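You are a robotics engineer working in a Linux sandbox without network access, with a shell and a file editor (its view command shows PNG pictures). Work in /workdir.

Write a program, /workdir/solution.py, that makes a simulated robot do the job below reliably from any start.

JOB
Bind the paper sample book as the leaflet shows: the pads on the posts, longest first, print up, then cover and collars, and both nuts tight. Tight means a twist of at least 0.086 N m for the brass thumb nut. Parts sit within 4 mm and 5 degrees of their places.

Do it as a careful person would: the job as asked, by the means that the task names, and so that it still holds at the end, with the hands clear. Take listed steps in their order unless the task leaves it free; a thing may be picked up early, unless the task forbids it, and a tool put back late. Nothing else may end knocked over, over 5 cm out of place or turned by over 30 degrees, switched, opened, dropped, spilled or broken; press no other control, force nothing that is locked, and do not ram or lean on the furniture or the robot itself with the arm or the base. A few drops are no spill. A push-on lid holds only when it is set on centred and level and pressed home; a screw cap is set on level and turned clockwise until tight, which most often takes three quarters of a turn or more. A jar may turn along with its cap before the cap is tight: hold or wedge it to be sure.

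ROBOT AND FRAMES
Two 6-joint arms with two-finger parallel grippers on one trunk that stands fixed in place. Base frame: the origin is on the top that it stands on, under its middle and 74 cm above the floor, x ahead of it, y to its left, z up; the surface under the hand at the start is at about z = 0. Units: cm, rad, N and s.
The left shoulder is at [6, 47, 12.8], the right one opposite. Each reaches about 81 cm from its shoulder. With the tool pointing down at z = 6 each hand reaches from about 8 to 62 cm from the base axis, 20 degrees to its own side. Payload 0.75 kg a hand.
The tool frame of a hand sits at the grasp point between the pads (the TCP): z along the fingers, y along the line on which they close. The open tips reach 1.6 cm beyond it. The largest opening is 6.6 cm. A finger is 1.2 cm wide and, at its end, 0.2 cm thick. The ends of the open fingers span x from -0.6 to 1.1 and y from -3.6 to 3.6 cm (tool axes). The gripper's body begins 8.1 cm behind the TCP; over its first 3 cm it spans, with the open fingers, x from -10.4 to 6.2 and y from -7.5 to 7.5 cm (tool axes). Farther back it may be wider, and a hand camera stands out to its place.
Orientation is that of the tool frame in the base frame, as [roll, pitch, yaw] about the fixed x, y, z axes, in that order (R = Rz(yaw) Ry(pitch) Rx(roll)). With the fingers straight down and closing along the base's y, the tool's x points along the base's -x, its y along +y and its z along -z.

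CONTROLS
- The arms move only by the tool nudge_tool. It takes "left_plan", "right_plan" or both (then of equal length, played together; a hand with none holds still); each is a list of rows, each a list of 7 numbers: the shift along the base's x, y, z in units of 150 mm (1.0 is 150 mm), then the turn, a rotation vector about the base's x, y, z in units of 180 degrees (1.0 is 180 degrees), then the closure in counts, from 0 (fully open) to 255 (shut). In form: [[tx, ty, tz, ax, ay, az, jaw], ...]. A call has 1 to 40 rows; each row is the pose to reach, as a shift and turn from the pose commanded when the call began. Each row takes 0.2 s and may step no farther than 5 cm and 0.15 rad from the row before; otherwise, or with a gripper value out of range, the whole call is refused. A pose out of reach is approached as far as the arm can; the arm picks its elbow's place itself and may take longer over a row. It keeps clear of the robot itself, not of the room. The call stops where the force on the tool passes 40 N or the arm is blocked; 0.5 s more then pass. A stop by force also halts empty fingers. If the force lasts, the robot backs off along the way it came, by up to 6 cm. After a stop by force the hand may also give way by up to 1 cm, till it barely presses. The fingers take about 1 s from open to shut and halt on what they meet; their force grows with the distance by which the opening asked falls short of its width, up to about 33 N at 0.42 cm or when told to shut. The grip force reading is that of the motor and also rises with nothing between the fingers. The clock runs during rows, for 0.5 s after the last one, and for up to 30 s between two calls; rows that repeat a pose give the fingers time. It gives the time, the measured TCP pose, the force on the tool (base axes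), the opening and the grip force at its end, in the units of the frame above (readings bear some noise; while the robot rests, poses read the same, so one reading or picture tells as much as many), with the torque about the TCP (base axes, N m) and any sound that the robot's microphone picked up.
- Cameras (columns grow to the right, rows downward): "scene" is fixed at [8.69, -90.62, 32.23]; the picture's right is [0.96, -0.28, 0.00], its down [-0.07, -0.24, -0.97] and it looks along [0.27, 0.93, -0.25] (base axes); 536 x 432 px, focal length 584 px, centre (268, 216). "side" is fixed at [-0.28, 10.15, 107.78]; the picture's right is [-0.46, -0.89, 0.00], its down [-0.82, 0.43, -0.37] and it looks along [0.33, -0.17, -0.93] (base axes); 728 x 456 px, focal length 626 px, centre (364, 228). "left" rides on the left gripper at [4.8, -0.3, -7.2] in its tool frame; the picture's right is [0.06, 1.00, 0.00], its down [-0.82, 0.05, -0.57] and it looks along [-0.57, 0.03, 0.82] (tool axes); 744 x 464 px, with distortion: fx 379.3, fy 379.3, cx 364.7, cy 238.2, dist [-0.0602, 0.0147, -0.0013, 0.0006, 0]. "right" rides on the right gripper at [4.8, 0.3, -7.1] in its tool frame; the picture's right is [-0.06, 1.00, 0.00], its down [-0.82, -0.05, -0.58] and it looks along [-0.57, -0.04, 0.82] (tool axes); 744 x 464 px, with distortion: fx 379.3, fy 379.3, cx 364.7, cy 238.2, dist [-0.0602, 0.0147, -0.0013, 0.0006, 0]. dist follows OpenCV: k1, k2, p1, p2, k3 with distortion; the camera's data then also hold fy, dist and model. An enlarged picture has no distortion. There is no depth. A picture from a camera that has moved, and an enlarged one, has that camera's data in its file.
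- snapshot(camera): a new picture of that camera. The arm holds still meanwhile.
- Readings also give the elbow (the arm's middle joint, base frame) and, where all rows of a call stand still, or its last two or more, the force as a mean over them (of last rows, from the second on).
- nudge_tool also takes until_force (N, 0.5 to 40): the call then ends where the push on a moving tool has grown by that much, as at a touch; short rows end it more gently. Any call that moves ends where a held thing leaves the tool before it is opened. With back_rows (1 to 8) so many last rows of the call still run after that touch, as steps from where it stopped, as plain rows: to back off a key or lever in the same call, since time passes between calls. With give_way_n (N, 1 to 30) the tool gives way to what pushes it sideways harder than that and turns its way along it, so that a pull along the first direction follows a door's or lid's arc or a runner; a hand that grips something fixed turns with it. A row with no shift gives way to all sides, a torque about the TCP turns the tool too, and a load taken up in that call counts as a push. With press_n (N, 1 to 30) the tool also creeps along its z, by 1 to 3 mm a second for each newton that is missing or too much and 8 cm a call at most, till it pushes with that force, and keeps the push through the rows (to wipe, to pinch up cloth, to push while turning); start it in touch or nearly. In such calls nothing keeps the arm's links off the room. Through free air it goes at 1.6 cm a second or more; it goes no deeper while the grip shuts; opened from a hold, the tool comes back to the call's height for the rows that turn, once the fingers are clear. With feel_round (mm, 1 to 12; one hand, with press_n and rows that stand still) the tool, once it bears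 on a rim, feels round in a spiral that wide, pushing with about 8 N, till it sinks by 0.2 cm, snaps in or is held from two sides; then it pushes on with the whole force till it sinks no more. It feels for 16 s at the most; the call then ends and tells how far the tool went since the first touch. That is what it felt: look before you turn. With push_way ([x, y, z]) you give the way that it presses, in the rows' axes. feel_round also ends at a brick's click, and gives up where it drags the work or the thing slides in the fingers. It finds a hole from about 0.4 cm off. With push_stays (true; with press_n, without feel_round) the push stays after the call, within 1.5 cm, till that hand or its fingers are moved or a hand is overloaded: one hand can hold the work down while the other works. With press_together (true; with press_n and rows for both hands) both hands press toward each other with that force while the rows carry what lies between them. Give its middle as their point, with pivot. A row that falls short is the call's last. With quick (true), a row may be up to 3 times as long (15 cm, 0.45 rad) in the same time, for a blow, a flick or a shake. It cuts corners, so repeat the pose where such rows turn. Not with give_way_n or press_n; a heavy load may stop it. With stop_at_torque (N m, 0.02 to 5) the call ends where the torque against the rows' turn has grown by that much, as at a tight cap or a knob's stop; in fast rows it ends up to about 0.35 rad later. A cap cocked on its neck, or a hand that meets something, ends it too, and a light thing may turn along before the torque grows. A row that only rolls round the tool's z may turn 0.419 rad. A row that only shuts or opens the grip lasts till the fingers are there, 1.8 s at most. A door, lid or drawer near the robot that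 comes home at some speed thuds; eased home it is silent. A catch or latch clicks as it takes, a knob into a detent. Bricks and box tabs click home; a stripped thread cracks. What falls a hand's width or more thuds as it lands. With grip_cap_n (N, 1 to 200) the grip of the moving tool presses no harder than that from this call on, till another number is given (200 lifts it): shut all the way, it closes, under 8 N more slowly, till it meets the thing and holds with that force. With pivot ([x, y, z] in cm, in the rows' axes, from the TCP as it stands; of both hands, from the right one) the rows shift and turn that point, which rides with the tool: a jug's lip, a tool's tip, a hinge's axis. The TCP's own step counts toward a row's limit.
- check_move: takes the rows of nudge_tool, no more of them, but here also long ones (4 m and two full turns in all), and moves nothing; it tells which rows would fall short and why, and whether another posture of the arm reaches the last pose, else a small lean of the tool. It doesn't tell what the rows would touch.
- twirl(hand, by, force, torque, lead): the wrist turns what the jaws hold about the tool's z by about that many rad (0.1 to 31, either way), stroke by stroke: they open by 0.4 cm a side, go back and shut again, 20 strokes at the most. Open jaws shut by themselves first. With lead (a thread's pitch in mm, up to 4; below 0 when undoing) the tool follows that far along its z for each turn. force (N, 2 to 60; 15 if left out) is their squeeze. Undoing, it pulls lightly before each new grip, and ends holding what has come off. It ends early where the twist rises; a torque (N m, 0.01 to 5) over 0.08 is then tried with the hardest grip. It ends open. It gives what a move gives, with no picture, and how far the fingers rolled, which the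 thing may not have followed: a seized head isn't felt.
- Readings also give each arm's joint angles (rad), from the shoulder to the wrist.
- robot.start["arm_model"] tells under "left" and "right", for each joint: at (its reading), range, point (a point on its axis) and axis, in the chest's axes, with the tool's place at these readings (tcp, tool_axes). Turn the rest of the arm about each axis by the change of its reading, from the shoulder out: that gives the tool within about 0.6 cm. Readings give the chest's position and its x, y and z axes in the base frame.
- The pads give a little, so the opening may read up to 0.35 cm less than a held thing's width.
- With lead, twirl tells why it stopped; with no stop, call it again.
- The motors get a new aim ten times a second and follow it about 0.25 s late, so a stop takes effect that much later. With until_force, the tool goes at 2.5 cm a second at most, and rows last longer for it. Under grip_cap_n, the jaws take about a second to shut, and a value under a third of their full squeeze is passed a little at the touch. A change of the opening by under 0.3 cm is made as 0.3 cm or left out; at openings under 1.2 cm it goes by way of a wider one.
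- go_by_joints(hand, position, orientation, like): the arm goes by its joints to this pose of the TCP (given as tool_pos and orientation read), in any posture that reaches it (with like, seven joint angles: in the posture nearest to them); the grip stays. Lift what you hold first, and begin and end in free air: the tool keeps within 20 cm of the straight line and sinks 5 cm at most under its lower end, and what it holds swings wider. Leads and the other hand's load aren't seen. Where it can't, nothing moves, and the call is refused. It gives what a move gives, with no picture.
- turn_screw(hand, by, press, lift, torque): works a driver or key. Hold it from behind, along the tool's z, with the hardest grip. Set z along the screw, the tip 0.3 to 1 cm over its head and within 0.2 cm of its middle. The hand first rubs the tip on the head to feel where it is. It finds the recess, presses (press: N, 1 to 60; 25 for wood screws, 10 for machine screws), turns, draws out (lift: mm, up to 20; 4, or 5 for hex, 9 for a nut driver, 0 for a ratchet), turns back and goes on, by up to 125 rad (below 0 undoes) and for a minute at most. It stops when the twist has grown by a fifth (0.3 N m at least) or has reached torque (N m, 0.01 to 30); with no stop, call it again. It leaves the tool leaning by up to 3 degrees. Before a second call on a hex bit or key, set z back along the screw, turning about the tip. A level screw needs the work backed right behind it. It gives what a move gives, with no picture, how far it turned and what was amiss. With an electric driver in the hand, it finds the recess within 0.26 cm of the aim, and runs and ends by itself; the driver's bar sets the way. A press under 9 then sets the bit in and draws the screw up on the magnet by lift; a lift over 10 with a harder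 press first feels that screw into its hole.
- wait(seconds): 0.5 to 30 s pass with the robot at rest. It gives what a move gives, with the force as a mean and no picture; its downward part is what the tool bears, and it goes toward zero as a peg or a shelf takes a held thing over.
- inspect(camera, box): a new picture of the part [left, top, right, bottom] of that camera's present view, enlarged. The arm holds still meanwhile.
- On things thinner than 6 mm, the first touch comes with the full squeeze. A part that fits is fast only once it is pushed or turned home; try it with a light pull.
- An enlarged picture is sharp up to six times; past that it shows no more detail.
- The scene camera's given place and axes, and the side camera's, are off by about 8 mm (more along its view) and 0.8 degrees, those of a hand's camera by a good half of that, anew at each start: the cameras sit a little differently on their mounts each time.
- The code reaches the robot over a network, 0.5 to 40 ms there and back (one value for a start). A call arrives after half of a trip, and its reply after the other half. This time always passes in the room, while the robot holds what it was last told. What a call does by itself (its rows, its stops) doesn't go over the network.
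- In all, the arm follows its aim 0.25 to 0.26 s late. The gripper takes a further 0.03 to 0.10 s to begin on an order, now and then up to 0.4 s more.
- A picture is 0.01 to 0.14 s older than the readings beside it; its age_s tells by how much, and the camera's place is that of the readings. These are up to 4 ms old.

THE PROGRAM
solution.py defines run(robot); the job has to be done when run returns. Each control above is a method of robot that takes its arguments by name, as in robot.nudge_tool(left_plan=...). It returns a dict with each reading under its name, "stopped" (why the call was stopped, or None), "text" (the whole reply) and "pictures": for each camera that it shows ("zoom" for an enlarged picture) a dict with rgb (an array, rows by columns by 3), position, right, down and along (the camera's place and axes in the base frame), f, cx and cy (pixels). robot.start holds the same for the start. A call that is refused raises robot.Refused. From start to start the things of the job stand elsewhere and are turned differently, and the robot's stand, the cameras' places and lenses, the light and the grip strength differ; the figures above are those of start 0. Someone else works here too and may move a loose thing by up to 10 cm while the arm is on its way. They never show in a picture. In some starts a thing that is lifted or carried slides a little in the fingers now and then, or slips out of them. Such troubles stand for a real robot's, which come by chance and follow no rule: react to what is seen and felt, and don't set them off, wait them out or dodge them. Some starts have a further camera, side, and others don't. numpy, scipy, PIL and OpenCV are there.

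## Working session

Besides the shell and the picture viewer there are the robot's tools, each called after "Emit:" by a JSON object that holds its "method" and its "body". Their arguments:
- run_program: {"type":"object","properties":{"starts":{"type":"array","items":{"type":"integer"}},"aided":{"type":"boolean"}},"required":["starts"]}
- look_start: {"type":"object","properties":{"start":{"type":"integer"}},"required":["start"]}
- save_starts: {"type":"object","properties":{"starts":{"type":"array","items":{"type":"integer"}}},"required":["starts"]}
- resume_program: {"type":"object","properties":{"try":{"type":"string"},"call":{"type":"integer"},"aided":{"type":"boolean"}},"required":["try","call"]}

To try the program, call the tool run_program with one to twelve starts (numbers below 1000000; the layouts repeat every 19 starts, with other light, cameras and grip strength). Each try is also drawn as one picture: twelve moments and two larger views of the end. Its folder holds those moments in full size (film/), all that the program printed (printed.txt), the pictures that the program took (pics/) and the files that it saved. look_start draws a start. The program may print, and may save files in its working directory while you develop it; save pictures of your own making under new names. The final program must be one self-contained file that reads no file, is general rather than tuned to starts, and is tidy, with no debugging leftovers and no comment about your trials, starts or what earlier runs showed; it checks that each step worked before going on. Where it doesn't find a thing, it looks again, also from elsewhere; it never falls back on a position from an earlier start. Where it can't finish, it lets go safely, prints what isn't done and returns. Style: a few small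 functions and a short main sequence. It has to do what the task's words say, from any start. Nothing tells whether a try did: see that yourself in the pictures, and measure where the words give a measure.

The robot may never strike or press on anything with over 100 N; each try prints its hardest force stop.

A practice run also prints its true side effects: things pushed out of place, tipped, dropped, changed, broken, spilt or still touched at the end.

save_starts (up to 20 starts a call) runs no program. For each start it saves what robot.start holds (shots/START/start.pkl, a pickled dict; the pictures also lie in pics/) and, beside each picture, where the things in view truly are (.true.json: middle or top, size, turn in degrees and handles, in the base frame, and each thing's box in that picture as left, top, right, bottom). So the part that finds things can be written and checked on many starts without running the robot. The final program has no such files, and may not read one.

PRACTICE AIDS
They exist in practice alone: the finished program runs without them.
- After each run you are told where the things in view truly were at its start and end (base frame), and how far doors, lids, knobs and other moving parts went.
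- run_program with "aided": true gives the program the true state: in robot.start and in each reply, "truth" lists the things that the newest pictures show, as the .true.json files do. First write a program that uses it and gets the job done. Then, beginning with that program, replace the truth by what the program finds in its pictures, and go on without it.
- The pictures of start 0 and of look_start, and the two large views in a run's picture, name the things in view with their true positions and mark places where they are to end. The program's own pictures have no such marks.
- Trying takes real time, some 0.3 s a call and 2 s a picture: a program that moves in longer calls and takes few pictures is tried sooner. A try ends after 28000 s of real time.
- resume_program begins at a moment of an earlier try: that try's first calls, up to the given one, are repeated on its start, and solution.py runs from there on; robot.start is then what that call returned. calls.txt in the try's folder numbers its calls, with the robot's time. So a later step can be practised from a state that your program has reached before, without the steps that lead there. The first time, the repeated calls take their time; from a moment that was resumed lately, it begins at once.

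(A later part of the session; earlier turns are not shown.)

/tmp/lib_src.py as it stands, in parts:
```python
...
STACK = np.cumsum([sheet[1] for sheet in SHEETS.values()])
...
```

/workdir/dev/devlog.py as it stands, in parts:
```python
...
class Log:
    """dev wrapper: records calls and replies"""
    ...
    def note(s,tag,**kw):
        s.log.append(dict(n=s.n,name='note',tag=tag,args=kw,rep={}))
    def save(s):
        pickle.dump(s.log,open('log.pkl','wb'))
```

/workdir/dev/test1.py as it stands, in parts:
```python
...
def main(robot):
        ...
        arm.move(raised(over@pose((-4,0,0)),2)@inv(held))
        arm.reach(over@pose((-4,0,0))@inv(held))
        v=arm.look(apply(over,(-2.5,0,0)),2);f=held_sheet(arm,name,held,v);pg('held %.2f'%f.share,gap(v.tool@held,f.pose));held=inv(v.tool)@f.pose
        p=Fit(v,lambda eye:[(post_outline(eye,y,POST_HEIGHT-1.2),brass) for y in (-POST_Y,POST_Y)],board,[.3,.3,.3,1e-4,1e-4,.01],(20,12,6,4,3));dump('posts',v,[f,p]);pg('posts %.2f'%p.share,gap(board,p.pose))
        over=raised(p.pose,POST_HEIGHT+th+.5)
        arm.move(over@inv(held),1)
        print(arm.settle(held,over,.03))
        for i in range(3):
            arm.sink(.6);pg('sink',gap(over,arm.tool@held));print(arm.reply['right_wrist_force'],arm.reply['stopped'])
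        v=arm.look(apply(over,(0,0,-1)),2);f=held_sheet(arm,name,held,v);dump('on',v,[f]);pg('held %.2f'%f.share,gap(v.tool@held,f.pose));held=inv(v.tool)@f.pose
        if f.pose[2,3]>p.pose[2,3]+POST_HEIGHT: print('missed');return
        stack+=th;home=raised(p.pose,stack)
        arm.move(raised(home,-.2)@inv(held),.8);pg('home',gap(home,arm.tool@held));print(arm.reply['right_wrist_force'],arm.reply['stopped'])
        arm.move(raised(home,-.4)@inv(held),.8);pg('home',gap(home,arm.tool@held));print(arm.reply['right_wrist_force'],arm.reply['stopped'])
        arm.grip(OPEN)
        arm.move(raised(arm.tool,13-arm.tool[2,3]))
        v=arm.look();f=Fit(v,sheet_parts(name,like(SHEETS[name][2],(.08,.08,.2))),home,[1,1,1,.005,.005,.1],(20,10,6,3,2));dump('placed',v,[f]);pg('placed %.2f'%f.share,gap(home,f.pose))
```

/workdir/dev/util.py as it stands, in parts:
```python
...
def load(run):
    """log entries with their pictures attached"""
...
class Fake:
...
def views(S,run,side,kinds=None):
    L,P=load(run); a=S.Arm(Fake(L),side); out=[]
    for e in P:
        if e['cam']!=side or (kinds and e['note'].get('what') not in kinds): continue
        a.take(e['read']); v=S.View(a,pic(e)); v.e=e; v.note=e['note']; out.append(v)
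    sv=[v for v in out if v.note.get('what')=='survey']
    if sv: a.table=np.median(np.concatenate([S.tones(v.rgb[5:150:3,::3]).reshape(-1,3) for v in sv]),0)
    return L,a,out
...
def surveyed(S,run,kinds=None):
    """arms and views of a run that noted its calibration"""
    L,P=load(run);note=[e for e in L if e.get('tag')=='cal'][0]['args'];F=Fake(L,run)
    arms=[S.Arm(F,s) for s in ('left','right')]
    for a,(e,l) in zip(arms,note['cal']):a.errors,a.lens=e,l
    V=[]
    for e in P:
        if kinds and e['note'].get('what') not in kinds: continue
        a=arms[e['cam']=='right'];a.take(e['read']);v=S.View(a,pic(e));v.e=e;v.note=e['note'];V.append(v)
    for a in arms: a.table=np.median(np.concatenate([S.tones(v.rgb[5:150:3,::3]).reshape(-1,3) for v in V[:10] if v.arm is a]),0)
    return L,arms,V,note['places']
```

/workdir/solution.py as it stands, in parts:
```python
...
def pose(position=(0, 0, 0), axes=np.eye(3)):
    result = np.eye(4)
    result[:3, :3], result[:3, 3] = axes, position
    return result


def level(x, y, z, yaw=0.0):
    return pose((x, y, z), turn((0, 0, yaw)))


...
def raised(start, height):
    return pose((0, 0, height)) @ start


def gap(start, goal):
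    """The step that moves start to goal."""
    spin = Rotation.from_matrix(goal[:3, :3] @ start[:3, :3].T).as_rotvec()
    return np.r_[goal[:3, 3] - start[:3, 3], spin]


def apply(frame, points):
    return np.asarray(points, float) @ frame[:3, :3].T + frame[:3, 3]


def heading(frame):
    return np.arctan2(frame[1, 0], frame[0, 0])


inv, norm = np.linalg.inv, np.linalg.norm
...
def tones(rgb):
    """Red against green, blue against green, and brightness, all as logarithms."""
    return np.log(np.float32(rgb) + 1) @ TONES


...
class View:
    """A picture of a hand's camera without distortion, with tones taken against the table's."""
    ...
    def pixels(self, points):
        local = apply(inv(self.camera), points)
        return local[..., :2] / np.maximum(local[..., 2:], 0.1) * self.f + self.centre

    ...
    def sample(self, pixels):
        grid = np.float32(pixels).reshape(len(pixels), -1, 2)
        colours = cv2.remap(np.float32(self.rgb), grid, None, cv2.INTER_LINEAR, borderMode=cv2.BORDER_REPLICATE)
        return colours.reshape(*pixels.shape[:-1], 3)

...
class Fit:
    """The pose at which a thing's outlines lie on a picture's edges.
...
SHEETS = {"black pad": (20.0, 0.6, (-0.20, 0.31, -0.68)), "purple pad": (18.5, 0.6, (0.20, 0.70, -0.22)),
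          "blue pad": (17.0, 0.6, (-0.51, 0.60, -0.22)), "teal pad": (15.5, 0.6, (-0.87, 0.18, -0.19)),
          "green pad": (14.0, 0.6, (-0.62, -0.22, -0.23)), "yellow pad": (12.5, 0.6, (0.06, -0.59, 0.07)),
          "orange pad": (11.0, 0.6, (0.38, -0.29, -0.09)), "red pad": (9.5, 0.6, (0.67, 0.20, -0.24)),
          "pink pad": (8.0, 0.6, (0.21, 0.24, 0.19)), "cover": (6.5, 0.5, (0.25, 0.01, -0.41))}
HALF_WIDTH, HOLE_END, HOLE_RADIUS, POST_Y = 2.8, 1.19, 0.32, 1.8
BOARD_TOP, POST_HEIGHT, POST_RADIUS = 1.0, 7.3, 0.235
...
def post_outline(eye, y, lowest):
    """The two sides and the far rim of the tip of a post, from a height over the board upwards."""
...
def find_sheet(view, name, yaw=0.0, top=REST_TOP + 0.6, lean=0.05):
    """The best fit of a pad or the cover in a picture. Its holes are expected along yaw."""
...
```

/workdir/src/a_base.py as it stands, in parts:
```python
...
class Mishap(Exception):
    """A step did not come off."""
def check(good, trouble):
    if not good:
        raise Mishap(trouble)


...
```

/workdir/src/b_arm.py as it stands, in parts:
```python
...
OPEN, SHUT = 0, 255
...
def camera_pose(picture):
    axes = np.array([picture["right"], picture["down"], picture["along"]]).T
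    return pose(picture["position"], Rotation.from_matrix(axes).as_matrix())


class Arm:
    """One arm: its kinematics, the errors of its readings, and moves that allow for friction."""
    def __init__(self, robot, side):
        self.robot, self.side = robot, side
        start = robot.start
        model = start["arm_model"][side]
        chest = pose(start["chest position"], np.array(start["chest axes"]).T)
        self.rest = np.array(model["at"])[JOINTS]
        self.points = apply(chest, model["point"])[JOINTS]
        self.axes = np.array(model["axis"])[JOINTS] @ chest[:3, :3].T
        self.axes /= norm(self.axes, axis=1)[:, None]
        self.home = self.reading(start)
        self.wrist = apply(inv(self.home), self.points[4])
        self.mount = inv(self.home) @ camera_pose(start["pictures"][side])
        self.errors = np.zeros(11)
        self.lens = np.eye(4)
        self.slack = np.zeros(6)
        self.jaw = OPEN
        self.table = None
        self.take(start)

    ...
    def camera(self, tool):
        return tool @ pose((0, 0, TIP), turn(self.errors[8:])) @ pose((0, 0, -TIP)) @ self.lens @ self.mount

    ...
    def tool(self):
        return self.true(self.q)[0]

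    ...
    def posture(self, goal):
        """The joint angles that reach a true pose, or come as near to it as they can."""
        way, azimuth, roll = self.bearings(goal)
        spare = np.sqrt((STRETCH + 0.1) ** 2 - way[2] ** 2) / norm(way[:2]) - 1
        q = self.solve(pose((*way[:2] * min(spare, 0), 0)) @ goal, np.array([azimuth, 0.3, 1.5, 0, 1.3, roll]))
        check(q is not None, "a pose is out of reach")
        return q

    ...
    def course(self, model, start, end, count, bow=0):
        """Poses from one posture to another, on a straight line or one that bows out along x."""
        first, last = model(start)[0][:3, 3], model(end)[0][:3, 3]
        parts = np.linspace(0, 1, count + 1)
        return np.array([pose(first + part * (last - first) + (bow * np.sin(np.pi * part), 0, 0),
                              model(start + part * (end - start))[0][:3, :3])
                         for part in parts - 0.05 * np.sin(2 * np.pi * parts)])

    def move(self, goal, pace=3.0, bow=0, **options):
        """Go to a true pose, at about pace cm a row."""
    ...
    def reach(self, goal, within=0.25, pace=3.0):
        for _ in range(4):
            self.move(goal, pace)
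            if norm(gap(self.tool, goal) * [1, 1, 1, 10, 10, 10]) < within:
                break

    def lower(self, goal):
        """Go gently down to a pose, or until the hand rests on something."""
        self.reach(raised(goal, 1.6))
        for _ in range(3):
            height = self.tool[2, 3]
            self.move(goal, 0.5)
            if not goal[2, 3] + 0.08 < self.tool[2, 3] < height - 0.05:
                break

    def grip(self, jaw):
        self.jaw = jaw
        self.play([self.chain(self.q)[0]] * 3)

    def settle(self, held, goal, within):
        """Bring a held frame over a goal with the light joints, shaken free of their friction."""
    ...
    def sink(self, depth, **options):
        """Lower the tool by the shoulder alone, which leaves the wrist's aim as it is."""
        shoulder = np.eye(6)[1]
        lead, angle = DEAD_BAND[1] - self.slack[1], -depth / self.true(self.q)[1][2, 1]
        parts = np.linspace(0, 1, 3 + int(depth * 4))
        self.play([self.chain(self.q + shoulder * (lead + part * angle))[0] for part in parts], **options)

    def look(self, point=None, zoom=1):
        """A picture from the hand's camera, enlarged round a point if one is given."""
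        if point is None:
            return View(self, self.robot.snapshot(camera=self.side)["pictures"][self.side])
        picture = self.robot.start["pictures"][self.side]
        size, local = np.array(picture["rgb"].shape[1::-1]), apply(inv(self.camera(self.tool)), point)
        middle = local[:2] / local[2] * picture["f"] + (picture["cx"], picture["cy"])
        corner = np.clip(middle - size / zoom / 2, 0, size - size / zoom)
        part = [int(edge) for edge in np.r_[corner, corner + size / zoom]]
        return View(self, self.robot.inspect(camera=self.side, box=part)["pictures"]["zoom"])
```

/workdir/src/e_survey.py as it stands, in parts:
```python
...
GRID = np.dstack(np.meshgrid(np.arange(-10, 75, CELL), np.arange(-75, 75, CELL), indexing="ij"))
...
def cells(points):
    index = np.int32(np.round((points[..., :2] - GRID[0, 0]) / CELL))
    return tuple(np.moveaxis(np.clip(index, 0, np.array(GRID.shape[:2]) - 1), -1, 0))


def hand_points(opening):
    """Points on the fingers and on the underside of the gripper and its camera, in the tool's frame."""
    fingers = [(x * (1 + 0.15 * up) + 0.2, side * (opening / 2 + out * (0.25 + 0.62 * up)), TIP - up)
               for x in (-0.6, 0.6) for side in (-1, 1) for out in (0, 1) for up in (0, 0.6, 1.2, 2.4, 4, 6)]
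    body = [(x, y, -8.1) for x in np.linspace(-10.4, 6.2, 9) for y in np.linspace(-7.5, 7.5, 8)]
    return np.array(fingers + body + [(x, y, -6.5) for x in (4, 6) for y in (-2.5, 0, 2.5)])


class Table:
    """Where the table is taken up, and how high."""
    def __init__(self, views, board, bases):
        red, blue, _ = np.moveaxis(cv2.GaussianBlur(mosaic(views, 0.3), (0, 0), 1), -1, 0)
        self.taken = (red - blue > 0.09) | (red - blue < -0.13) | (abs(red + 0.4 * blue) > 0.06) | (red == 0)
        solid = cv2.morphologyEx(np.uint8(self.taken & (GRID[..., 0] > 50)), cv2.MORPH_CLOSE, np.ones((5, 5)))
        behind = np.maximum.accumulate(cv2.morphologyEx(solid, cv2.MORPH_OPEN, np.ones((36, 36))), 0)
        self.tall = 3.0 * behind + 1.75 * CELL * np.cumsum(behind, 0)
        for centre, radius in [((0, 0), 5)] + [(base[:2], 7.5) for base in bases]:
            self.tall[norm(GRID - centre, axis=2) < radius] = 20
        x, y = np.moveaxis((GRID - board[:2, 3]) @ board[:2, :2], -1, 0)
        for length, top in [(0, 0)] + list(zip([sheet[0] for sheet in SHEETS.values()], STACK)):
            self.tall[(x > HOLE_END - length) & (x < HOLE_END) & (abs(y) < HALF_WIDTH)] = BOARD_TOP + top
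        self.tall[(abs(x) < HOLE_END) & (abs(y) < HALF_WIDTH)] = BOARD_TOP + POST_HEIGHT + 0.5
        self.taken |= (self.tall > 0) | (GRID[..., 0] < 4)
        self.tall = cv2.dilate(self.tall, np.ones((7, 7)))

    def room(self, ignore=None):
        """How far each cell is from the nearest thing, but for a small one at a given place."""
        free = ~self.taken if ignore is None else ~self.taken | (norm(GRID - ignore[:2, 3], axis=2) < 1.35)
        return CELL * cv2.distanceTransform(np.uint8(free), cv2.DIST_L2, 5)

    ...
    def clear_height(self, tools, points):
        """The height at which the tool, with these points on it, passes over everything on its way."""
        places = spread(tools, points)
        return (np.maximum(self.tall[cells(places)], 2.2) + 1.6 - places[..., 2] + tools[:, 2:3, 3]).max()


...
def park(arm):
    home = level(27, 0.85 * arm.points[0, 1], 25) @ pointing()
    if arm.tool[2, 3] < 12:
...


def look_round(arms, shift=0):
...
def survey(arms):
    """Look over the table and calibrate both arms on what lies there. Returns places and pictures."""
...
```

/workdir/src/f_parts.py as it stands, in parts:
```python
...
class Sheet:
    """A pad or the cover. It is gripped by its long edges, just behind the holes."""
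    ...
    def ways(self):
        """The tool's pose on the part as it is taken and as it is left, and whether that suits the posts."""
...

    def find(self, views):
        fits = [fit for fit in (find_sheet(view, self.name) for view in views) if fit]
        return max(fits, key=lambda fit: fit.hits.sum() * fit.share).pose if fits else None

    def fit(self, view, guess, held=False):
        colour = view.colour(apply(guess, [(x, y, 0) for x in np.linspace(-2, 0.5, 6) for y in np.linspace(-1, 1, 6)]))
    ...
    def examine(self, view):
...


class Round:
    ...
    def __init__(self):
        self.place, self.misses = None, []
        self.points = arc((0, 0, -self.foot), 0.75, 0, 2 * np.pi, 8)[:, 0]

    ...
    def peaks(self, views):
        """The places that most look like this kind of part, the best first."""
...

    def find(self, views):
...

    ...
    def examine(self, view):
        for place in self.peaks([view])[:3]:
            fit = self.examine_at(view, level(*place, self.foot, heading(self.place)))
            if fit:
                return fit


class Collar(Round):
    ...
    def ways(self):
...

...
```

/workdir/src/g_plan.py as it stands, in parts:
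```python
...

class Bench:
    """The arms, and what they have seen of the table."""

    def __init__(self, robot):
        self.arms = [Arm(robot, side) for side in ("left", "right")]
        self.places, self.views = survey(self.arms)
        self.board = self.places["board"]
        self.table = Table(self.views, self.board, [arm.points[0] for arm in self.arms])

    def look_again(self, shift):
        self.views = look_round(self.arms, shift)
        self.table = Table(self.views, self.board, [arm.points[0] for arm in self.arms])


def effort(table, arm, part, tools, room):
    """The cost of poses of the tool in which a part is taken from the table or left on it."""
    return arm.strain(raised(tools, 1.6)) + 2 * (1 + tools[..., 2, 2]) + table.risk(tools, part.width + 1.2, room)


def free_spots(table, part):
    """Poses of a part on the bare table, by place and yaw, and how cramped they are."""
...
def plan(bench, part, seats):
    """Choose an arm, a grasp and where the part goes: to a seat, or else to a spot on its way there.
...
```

View /workdir/v.png

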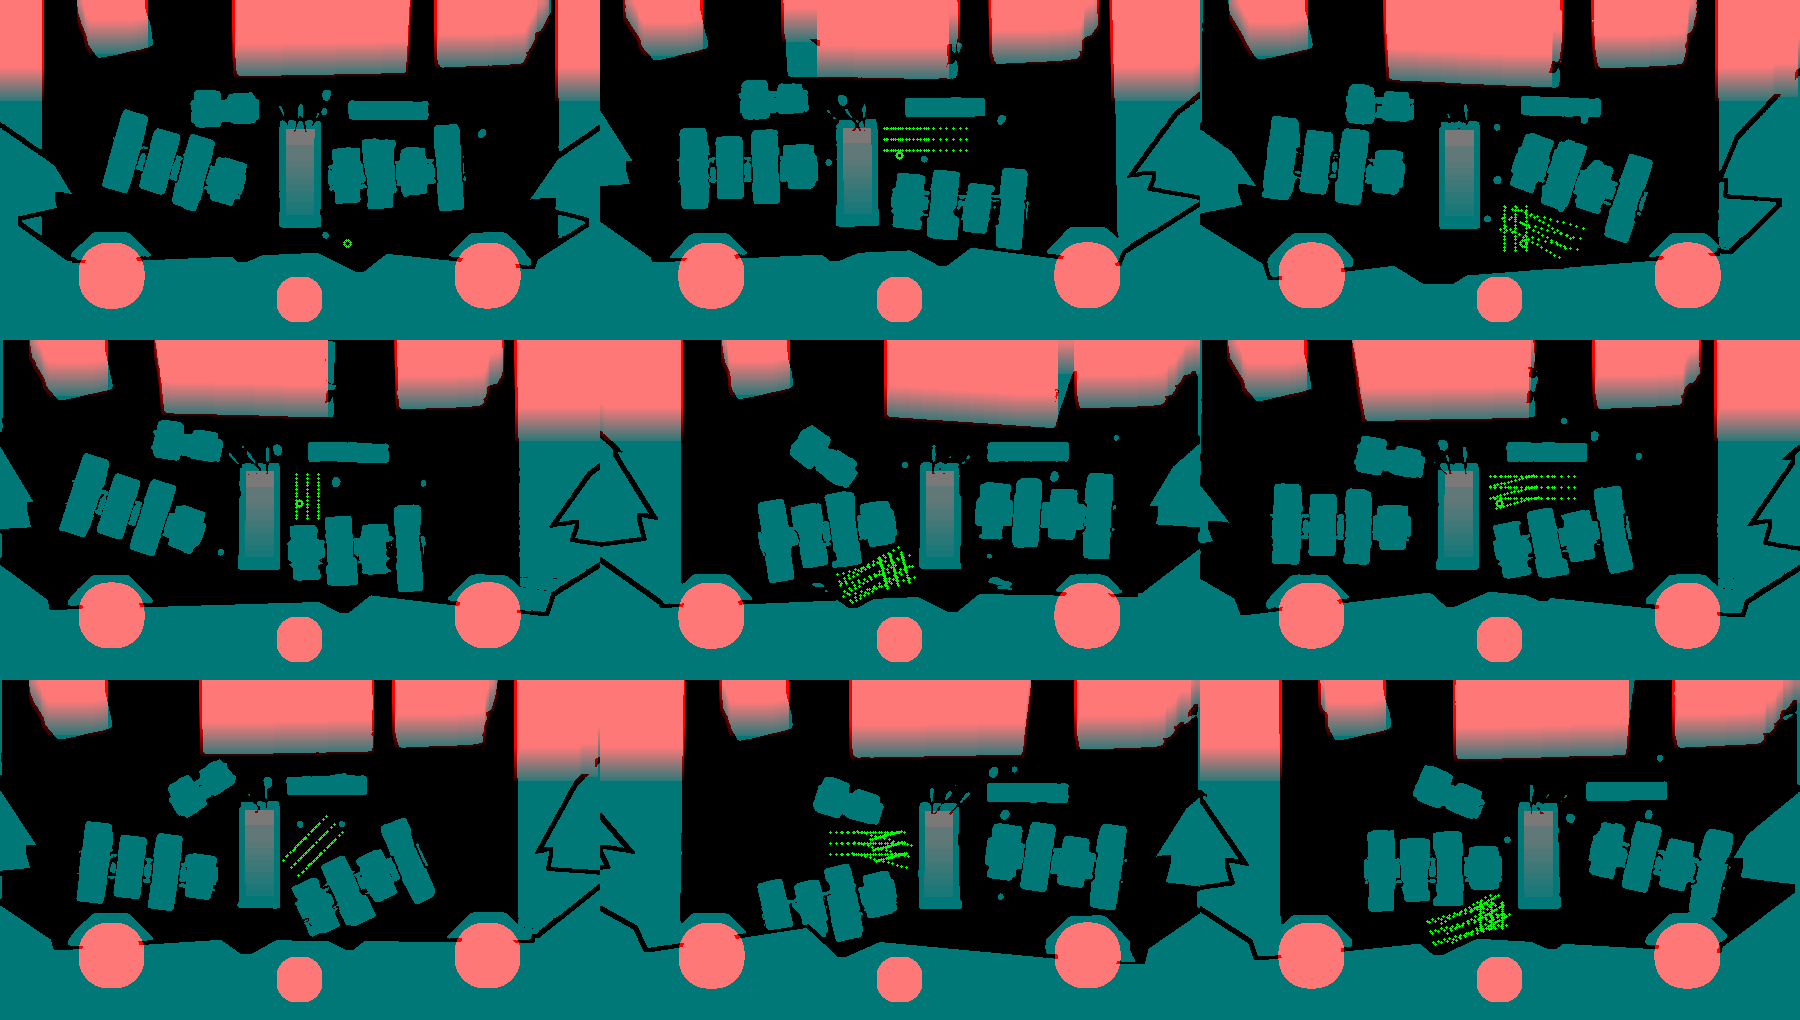

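```bash
cd /workdir && python - <<'EOF'
p='/workdir/src/e_survey.py';s=open(p).read()
s=s.replace('''        for centre, radius in [((0, 0), 5)] + [(base[:2], 7.5) for base in bases]:
            self.tall[norm(GRID - centre, axis=2) < radius] = 20
''','''        for centre, radius, height in [((0, 0), 5, 5), ((0, 0), 3, 20)] + [(base[:2], 7.5, 20) for base in bases]:
            self.tall[norm(GRID - centre, axis=2) < radius] = height
''').replace("(GRID[..., 0] < 4)","(GRID[..., 0] < 0)")
open(p,'w').write(s)
p='/workdir/src/f_parts.py';s=open(p).read()
s=s.replace('''    def find(self, views):
        for place in self.peaks(views):
            if all(norm(place - other) > 1.5 for other in self.misses):
                return level(*place, self.foot)
''','''    def find(self, bench):
        for place in self.peaks(bench.views):
            if bench.table.tall[cells(place)] == 0 and all(norm(place - other) > 1.5 for other in bench.visited):
                bench.visited.append(place)
                return level(*place, self.foot)
''').replace("self.place, self.misses = None, []","self.place = None")
s=s.replace('''    def find(self, views):
        fits = [fit for fit in (find_sheet(view, self.name) for view in views) if fit]''','''    def find(self, bench):
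        fits = [fit for fit in (find_sheet(view, self.name) for view in bench.views) if fit]''')
open(p,'w').write(s)
p='/workdir/src/g_plan.py';s=open(p).read()
a=s.index('class Bench');b=s.index('def effort')
s=s[:a]+'''class Bench:
    """The arms, and what they have seen of the table."""

    def __init__(self, robot):
        self.arms = [Arm(robot, side) for side in ("left", "right")]
        self.places, views = survey(self.arms)
        self.board, self.rounds = self.places["board"], 0
        self.take(views)

    def take(self, views):
        self.views, self.visited = views, []
        self.table = Table(views, self.board, [arm.points[0] for arm in self.arms])

    def look_again(self):
        """Look over the table anew, each time from other places."""
        self.rounds += 1
        self.take(look_round(self.arms, (0, 1, -1)[self.rounds % 3]))


'''+s[b:]
open(p,'w').write(s)
EOF
cat > src/h_handle.py <<'EOF'


# ---------------------------------------------------------------- handling

def travel(bench, arm, goal, load=np.zeros((0, 3))):
    """Go to a pose, high enough for the hand and the points of its load to pass over everything."""
    for other in bench.arms:
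        if other is not arm:
            park(other)
    points, end = np.vstack([hand_points(arm.opening), load]), arm.posture(goal)
    needs = {bow: bench.table.clear_height(arm.course(arm.true, arm.q, end, 16, bow), points) for bow in (0, 8, -8)}
    bow = min(needs, key=lambda bow: max(needs[bow], 14))
    height = min(needs[bow], 20)
    if arm.tool[2, 3] < height - 0.5:
        arm.move(raised(arm.tool, height - arm.tool[2, 3]))
    arm.move(raised(goal, max(height - goal[2, 3], 0)), bow=bow)
    if goal[2, 3] < height:
        arm.move(goal)


def in_hand(part, view, held):
    """The part's pose in the tool's frame, measured from a guess."""
    fit = part.fit(view, view.tool @ held, True)
    check(fit and abs(view.arm.opening - part.width) < 0.35, "it does not sit in the fingers")
    return inv(view.tool) @ fit.pose


def pick(bench, arm, part, source, grasp):
    """Take a part. Returns its pose in the tool's frame, or None if it does not lie as planned for."""
    part.place, upright = source, part.upright
    travel(bench, arm, source @ grasp @ pose((0, 0, -9)))
    arm.grip(part.jaw)
    fit = part.examine(arm.look(source[:3, 3], part.zoom))
    if fit and part.upright == upright and norm(gap(source, fit.pose) * [1, 1, 1, 5, 5, 5]) < 2.5:
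        arm.move(raised(fit.pose @ grasp, 2))
        fit = part.fit(arm.look(fit.pose[:3, 3], part.zoom), fit.pose)
    elif fit:
        part.place = fit.pose
        return None
    part.place = fit and fit.pose
    check(fit, "it is not where it was seen")
    arm.lower(raised(part.place @ grasp, -0.15 * part.is_round))
    arm.grip(SHUT)
    check(abs(arm.opening - part.width) < 0.3, "the fingers missed it")
    held = inv(arm.tool) @ part.place
    arm.move(raised(arm.tool, 4), 1.5)
    return in_hand(part, arm.look(apply(arm.tool, held[:3, 3]), part.zoom), held)


def let_go(arm, part):
    arm.grip(part.jaw)
    arm.move(raised(arm.tool, 3), 1.5)


def put_down(bench, arm, part, held, spot, grasp):
    travel(bench, arm, raised(spot @ grasp, 2), apply(held, part.points))
    arm.lower(raised(spot @ grasp, -0.15))
    let_go(arm, part)
    part.place = spot


def find_posts(view, board, sides):
    """The board's pose from the tips of its posts."""
    fit = Fit(view, lambda eye: [(post_outline(eye, y, POST_HEIGHT - 1.2), brass) for y in sides], board,
              [0.3, 0.3, 0.3, 1e-4, 1e-4, 0.01], (20, 12, 6, 4, 3))
    check(fit.share > 0.6, "the posts are not to be seen")
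    return fit.pose


def thread(bench, arm, part, held, target):
    """Feed the held part onto the posts and lower it to its target."""
    seat = inv(bench.board) @ target
    above = raised(seat, POST_HEIGHT + part.foot + 0.4 - seat[2, 3])
    for _ in range(4):
        travel(bench, arm, bench.board @ above @ pose(part.stand_off) @ inv(held), apply(held, part.points))
        view = arm.look(apply(bench.board @ above, np.multiply(part.stand_off, 0.6)), 2)
        held = in_hand(part, view, held)
        bench.board = find_posts(view, bench.board, (-POST_Y, POST_Y))
        start = bench.board @ above
        arm.move(start @ inv(held), 1)
        arm.settle(held, start, 0.03)
        for _ in range(4):
            if (arm.tool @ held)[2, 3] > start[2, 3] - 1.1:
                arm.sink(0.5)
        held = in_hand(part, arm.look(apply(arm.tool, held[:3, 3]), 2), held)
        if (arm.tool @ held)[2, 3] < start[2, 3] - 0.75:
            break
    else:
        raise Mishap("it does not go onto the posts")
    arm.press(bench.board @ seat @ inv(held))
    let_go(arm, part)
EOF
cat > src/i_main.py <<'EOF'


def is_seated(bench, arm, part, target):
    travel(bench, arm, raised(target, 11.5 - target[2, 3]) @ part.ways()[1][0] @ pose((0, 0, -1)))
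    fit = part.fit(arm.look(target[:3, 3], part.zoom), target)
    return fit and norm(gap(target, fit.pose)[:3]) < 0.4


def recover(bench, arm, part):
    """After a mishap, put down what the hand holds, or else open it."""
    if arm.jaw == SHUT and arm.opening > part.width - 0.5:
        grasp = part.ways()[0][1]
        spots, cramped = free_spots(bench.table, part)
        cost = cramped + effort(bench.table, arm, part, spots @ grasp, bench.table.room())
        put_down(bench, arm, part, inv(grasp), spots.reshape(-1, 4, 4)[cost.argmin()], grasp)
    elif arm.jaw == SHUT:
        part.place = None
        let_go(arm, part)


def install(bench, part, seats):
    """Bring a part from wherever it lies to one of the seats, and strike that seat off."""
    for _ in range(10):
        arm = bench.arms[0]
        try:
            if part.place is None and part.is_round:
                part.place = part.find(bench)
            if part.place is None:
                bench.look_again()
                part.place = part.find(bench)
            check(part.place is not None, "it is nowhere to be seen")
            arm, source, first, last, target, direct = plan(bench, part, seats)
            held = pick(bench, arm, part, source, first)
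            if held is not None and not direct:
                put_down(bench, arm, part, held, target, last)
            elif held is not None:
                thread(bench, arm, part, held, target)
                part.place = None
                check(is_seated(bench, arm, part, target), "it is not at its place")
                seats.pop(np.argmin([norm((bench.board @ seat - target)[:3, 3]) for seat in seats]))
                return True
        except Mishap as mishap:
            print(f"{part.name}: {mishap}")
            recover(bench, arm, part)
    return False
EOF
python - <<'EOF'
p='/workdir/src/b_arm.py';s=open(p).read()
a=s.index('    def lower(self');b=s.index('    def grip(self')
s=s[:a]+'''    def press(self, goal):
        """Go gently down to a pose, or until the hand rests on something."""
        for _ in range(4):
            height = self.tool[2, 3]
            self.move(goal, 0.7)
            if not goal[2, 3] + 0.08 < self.tool[2, 3] < height - 0.05:
                break

    def lower(self, goal):
        self.reach(raised(goal, 1.6))
        self.press(goal)

'''+s[b:]
s=s.replace('''        if point is None:
            return View''','''        if zoom == 1:
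            return View''').replace("enlarged round a point if one is given.","enlarged round a point.")
open(p,'w').write(s)
EOF
cat > dev/trace.py <<'EOF'

import functools, os
T0=[None]
def fmt(g): return '%s %s'%((g[:3]*10).round(1),np.degrees(g[3:]).round(1))
TRACE=[]
def say(*a):
    TRACE.append('[%d] '%(T0[0].n if T0[0] else 0)+' '.join(str(x) for x in a))
def dump(name,v,fits):
    im=v.rgb[...,::-1].copy()
    for f in fits:
        for p,h,s in zip(v.pixels(apply(f.pose,f.points)),f.hits,f.shown):
            if s: cv2.circle(im,tuple(np.int32(np.clip(p,-999,9999)*16)),18,(0,255,0) if h else (0,0,255),-1,cv2.LINE_AA,4)
    cv2.imwrite('d%04d_%s.jpg'%(T0[0].n,name.replace(' ','')),im)
LAST=[None]
_fit=Fit.__init__
def fit_init(s,view,parts,guess,*a,**k):
    _fit(s,view,parts,guess,*a,**k);s.guess=guess;LAST[0]=s
Fit.__init__=fit_init
def wrap(owner,name,after):
    f=owner[name] if isinstance(owner,dict) else getattr(owner,name)
    @functools.wraps(f)
    def g(*a,**k):
        try: r=f(*a,**k)
        except Mishap as e:
            after(e,*a,**k);raise
        after(r,*a,**k);return r
    if isinstance(owner,dict): owner[name]=g
    else: setattr(owner,name,g)
def fitnote(tag,ok,part_name):
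    f=LAST[0];say(' ',tag,'ok' if ok else 'BAD','%.2f'%f.share,fmt(gap(f.guess,f.pose)),'at',f.pose[:3,3].round(2));dump(part_name+'_'+tag,f.view,[f])
def part_fit(r,part,view,guess,held=False):
    import sys as _s
    if _s._getframe(2).f_code.co_name!='examine_at': fitnote('held' if held else 'fit',r is not None,part.name)
for K in (Sheet,Collar,Nut): wrap(K,'fit',part_fit)
def ex(r,part,view):
    if r: LAST[0]=r;fitnote('examine%d'%getattr(part,'tipped',0),True,part.name)
    else: say('  examine none');dump(part.name+'_none',view,[])
wrap(Round,'examine',ex)
G=globals()
wrap(G,'find_posts',lambda r,*a:fitnote('posts',not isinstance(r,Mishap),'post'))
def planned(r,bench,part,seats):
    if isinstance(r,Mishap): return say('PLAN FAIL',part.name,part.place[:3,3].round(1))
    arm,src,f,l,tg,direct=r
    say('PLAN',part.name,arm.side,'from',src[:3,3].round(1),np.degrees(heading(src)).round(),'tilt',np.degrees(np.arccos(-f[2,2])).round(),'to',tg[:3,3].round(1),np.degrees(heading(tg)).round(),direct)
wrap(G,'plan',planned)
wrap(Arm,'settle',lambda r,a,held,goal,w:say('  settle',r,fmt(gap(goal,a.tool@held))))
wrap(Arm,'press',lambda r,a,goal:say('  press',fmt(gap(goal,a.tool)),a.reply[a.side+'_wrist_force']))
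wrap(Arm,'sink',lambda r,a,*x,**k:say('  sink',a.tool[:3,3].round(2),a.reply[a.side+'_wrist_force']))
wrap(Arm,'grip',lambda r,a,j:say('  grip',j,a.opening,a.tool[:3,3].round(2)) if j==SHUT else None)
_print=print
def print(*a): say('PRINT',*a);_print('[%d]'%T0[0].n,*a)
def keep(robot,**state):
    state['arms']=[{k:v for k,v in a.__dict__.items() if k not in('robot','reply')} for a in state['bench'].arms]
    b=state.pop('bench');state['bench']=dict(board=b.board,places=b.places,rounds=b.rounds,visited=b.visited,table=b.table.__dict__)
    state['views']=[(b.arms.index(v.arm),{k:x for k,x in v.__dict__.items() if k not in('arm','tones')}) for v in b.views]
    pickle.dump(state,open('state_%04d.pkl'%robot.n,'wb'));say('STATE',robot.n)
def restore(robot,path):
    st=pickle.load(open(path,'rb'));b=Bench.__new__(Bench);b.__dict__.update(st['bench']);b.table=Table.__new__(Table);b.table.__dict__.update(st['bench']['table'])
    b.arms=[]
    for d in st['arms']:
        a=Arm.__new__(Arm);a.__dict__.update(d);a.robot=robot;a.take(robot.start);b.arms.append(a)
    b.views=[]
    for i,d in st['views']:
        v=View.__new__(View);v.__dict__.update(d);v.arm=b.arms[i];v.tones=tones(cv2.GaussianBlur(v.rgb,(3,3),0));b.views.append(v)
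    return b,st
_run=globals().get('run')
def run(robot):
    robot=T0[0]=Log(robot)
    try: (globals().get('main') or _run)(robot)
    finally:
        robot.save();open('trace.txt','w').write('\n'.join(TRACE)+'\n')
EOF
cat > dev/test2.py <<'EOF'

def main(robot):
    robot.note('pic',what='survey')
    bench=Bench(robot)
    robot.note('cal',cal=[(a.errors.copy(),a.lens) for a in bench.arms],places=dict(bench.places));robot.note('pic',what='work')
    for name,top in zip(SHEETS,STACK):
        if not install(bench,Sheet(name,bench.places.get(name)),[pose((0,0,top))]): print('gave up',name);return
    keep(robot,bench=bench)
    print('sheets done')
EOF
python - <<'EOF'
p='/workdir/src/b_arm.py';s=open(p).read()
s=s.replace('''        picture = self.robot.start["pictures"][self.side]
        size, local = np.array(picture["rgb"].shape[1::-1]), apply(inv(self.camera(self.tool)), point)
        middle = local[:2] / local[2] * picture["f"] + (picture["cx"], picture["cy"])
''','''        size, local = np.array(self.sample["rgb"].shape[1::-1]), apply(inv(self.camera(self.tool)), point)
        middle = local[:2] / local[2] * self.sample["f"] + (self.sample["cx"], self.sample["cy"])
''')
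s=s.replace('''        self.mount = inv(self.home) @ camera_pose(start["pictures"][side])''','''        self.sample = start["pictures"][side]
        self.mount = inv(self.home) @ camera_pose(self.sample)''')
open(p,'w').write(s)
p='/workdir/dev/util.py';s=open(p).read()
s=s.replace("V[:10] if","V if v.note.get('what')=='survey' and")
s=s.replace("L,P=load(run); a=S.Arm(Fake(L),side)","L,P=load(run); a=S.Arm(Fake(L),side)")
open(p,'w').write(s)
EOF
cat > mk.sh <<'EOF'
#!/bin/bash
cd /workdir; cat src/*.py dev/devlog.py dev/trace.py "$@" > solution.py; python -m pyflakes solution.py 2>/dev/null | head; python -c "import solution"
EOF
chmod +x mk.sh; ./mk.sh dev/test2.py
```

```text
(no output)
```

Emit:
{"method": "run_program", "body": {"starts": [40]}}

```text
start 40: the program crashed; ended at 395 s after 250 calls; force stops 1, the hardest at 40 N; side effects: wj pad yellow is still touched; picture: runs/012_start40/film.png
truly, at the start (base frame, cm): black sample pad middle [25.1, -32.0, 1.7], turned -109.0 degrees; purple sample pad middle [34.6, 53.7, 1.7], turned -97.0 degrees; blue sample pad middle [32.4, 36.6, 1.7], turned -97.0 degrees; teal sample pad middle [30.6, -15.7, 1.7], turned -109.0 degrees; green sample pad middle [33.5, 45.2, 1.7], turned -97.0 degrees; yellow sample pad middle [33.3, -7.5, 1.7], turned -109.0 degrees; orange sample pad middle [27.9, -23.9, 1.7], turned -109.0 degrees; red sample pad middle [31.3, 28.1, 1.7], turned -97.0 degrees; pink sample pad middle [47.7, 34.2, 1.7], turned -92.0 degrees; leather cover middle [47.4, 25.7, 1.7], turned -92.0 degrees; steel collar middle [20.1, 3.0, 0.3], turned -12.0 degrees; steel collar middle [43.0, 0.6, 0.3], turned -57.0 degrees; brass thumb nut middle [44.9, -21.1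, 0.7], turned 88.0 degrees; brass thumb nut middle [29.7, 0.6, 0.6], turned -164.0 degrees; back board middle [31.3, 10.0, 4.4], turned -90.0 degrees; leaflet middle [63.6, 5.9, 13.3], turned -93.0 degrees
truly, at the end (base frame, cm): black sample pad middle [31.7, 10.0, 1.3], turned -90.0 degrees; purple sample pad middle [32.4, 10.0, 1.9], turned -90.0 degrees; blue sample pad middle [33.2, 9.8, 2.5], turned -89.0 degrees; teal sample pad middle [33.9, 9.7, 3.1], turned -88.0 degrees; green sample pad middle [34.7, 10.0, 3.7], turned -89.0 degrees; yellow sample pad middle [15.4, 26.7, 0.3], turned -120.0 degrees; orange sample pad middle [27.9, -23.9, 1.7], turned -109.0 degrees; red sample pad middle [31.4, 28.0, 1.7], turned -97.0 degrees; pink sample pad middle [47.7, 34.2, 1.7], turned -92.0 degrees; leather cover middle [47.4, 25.7, 1.7], turned -92.0 degrees; steel collar middle [20.1, 3.0, 0.3], turned -12.0 degrees; steel collar middle [43.0, 0.6, 0.3], turned -57.0 degrees; brass thumb nut middle [44.9, -21.1, 0.7], turned 88.0 degrees; brass thumb nut middle [29.7, 0.6, 0.6], turned -164.0 degrees; back board middle [31.3, 10.0, 4.4], turned -90.0 degrees; ribbed rest middle [33.0, 40.8, 0.7], turned -97.0 degrees
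t):
  File "solution.py", line 1022, in install
    held = pick(bench, arm, part, source, first)
  File "solution.py", line 945, in pick
    return in_hand(part, arm.look(apply(arm.tool, held[:3, 3]), part.zoom), held)
  File "solution.py", line 922, in in_hand
    check(fit and abs(view.arm.opening - part.width) < 0.35, "it does not sit in the fingers")
    ~~~~~^^^^^^^^^^^^^^^^^^^^^^^^^^^^^^^^^^^^^^^^^^^^^^^^^^^^^^^^^^^^^^^^^^^^^^^^^^^^^^^^^^^^^
  File "solution.py", line 17, in check
    raise Mishap(trouble)
<run_path>.Mishap: it does not sit in the fingers

During handling of the above exception, another exception occurred:

Traceback (most recent call last):
  File "solution.py", line 1125, in run
    try: (globals().get('main') or _run)(robot)
         ~~~~~~~~~~~~~~~~~~~~~~~~~~~~~~~^^^^^^^
  File "solution.py", line 1134, in main
    if not install(bench,Sheet(name,bench.places.get(name)),[pose((0,0,top))]): print('gave up',name);return
           ~~~~~~~^^^^^^^^^^^^^^^^^^^^^^^^^^^^^^^^^^^^^^^^^^^^^^^^^^^^^^^^^^^^
  File "solution.py", line 1033, in install
    recover(bench, arm, part)
    ~~~~~~~^^^^^^^^^^^^^^^^^^
  File "solution.py", line 1004, in recover
    put_down(bench, arm, part, inv(grasp), spots.reshape(-1, 4, 4)[cost.argmin()], grasp)
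    ~~~~~~~~^^^^^^^^^^^^^^^^^^^^^^^^^^^^^^^^^^^^^^^^^^^^^^^^^^^^^^^^^^^^^^^^^^^^^^^^^^^^^
  File "solution.py", line 955, in put_down
    arm.lower(raised(spot @ grasp, -0.15))
    ~~~~~~~~~^^^^^^^^^^^^^^^^^^^^^^^^^^^^^
  File "solution.py", line 224, in lower
    self.press(goal)
    ~~~~~~~~~~^^^^^^
  File "solution.py", line 1079, in g
    try: r=f(*a,**k)
           ~^^^^^^^^
  File "solution.py", line 218, in press
    self.move(goal, 0.7)
    ~~~~~~~~~^^^^^^^^^^^
  File "solution.py", line 206, in move
    self.play([*aims, aims[-1]], **options)
    ~~~~~~~~~^^^^^^^^^^^^^^^^^^^^^^^^^^^^^^
  File "solution.py", line 187, in play
    check(not self.reply["stopped"], self.reply["stopped"])
    ~~~~~^^^^^^^^^^^^^^^^^^^^^^^^^^^^^^^^^^^^^^^^^^^^^^^^^^
  File "solution.py", line 17, in check
    raise Mishap(trouble)
<run_path>.Mishap: stopped in row 4 (left hand): the force on the tool passed its limit at 40 N (the readings are from after the stop); the commanded pose is now the measured one
```

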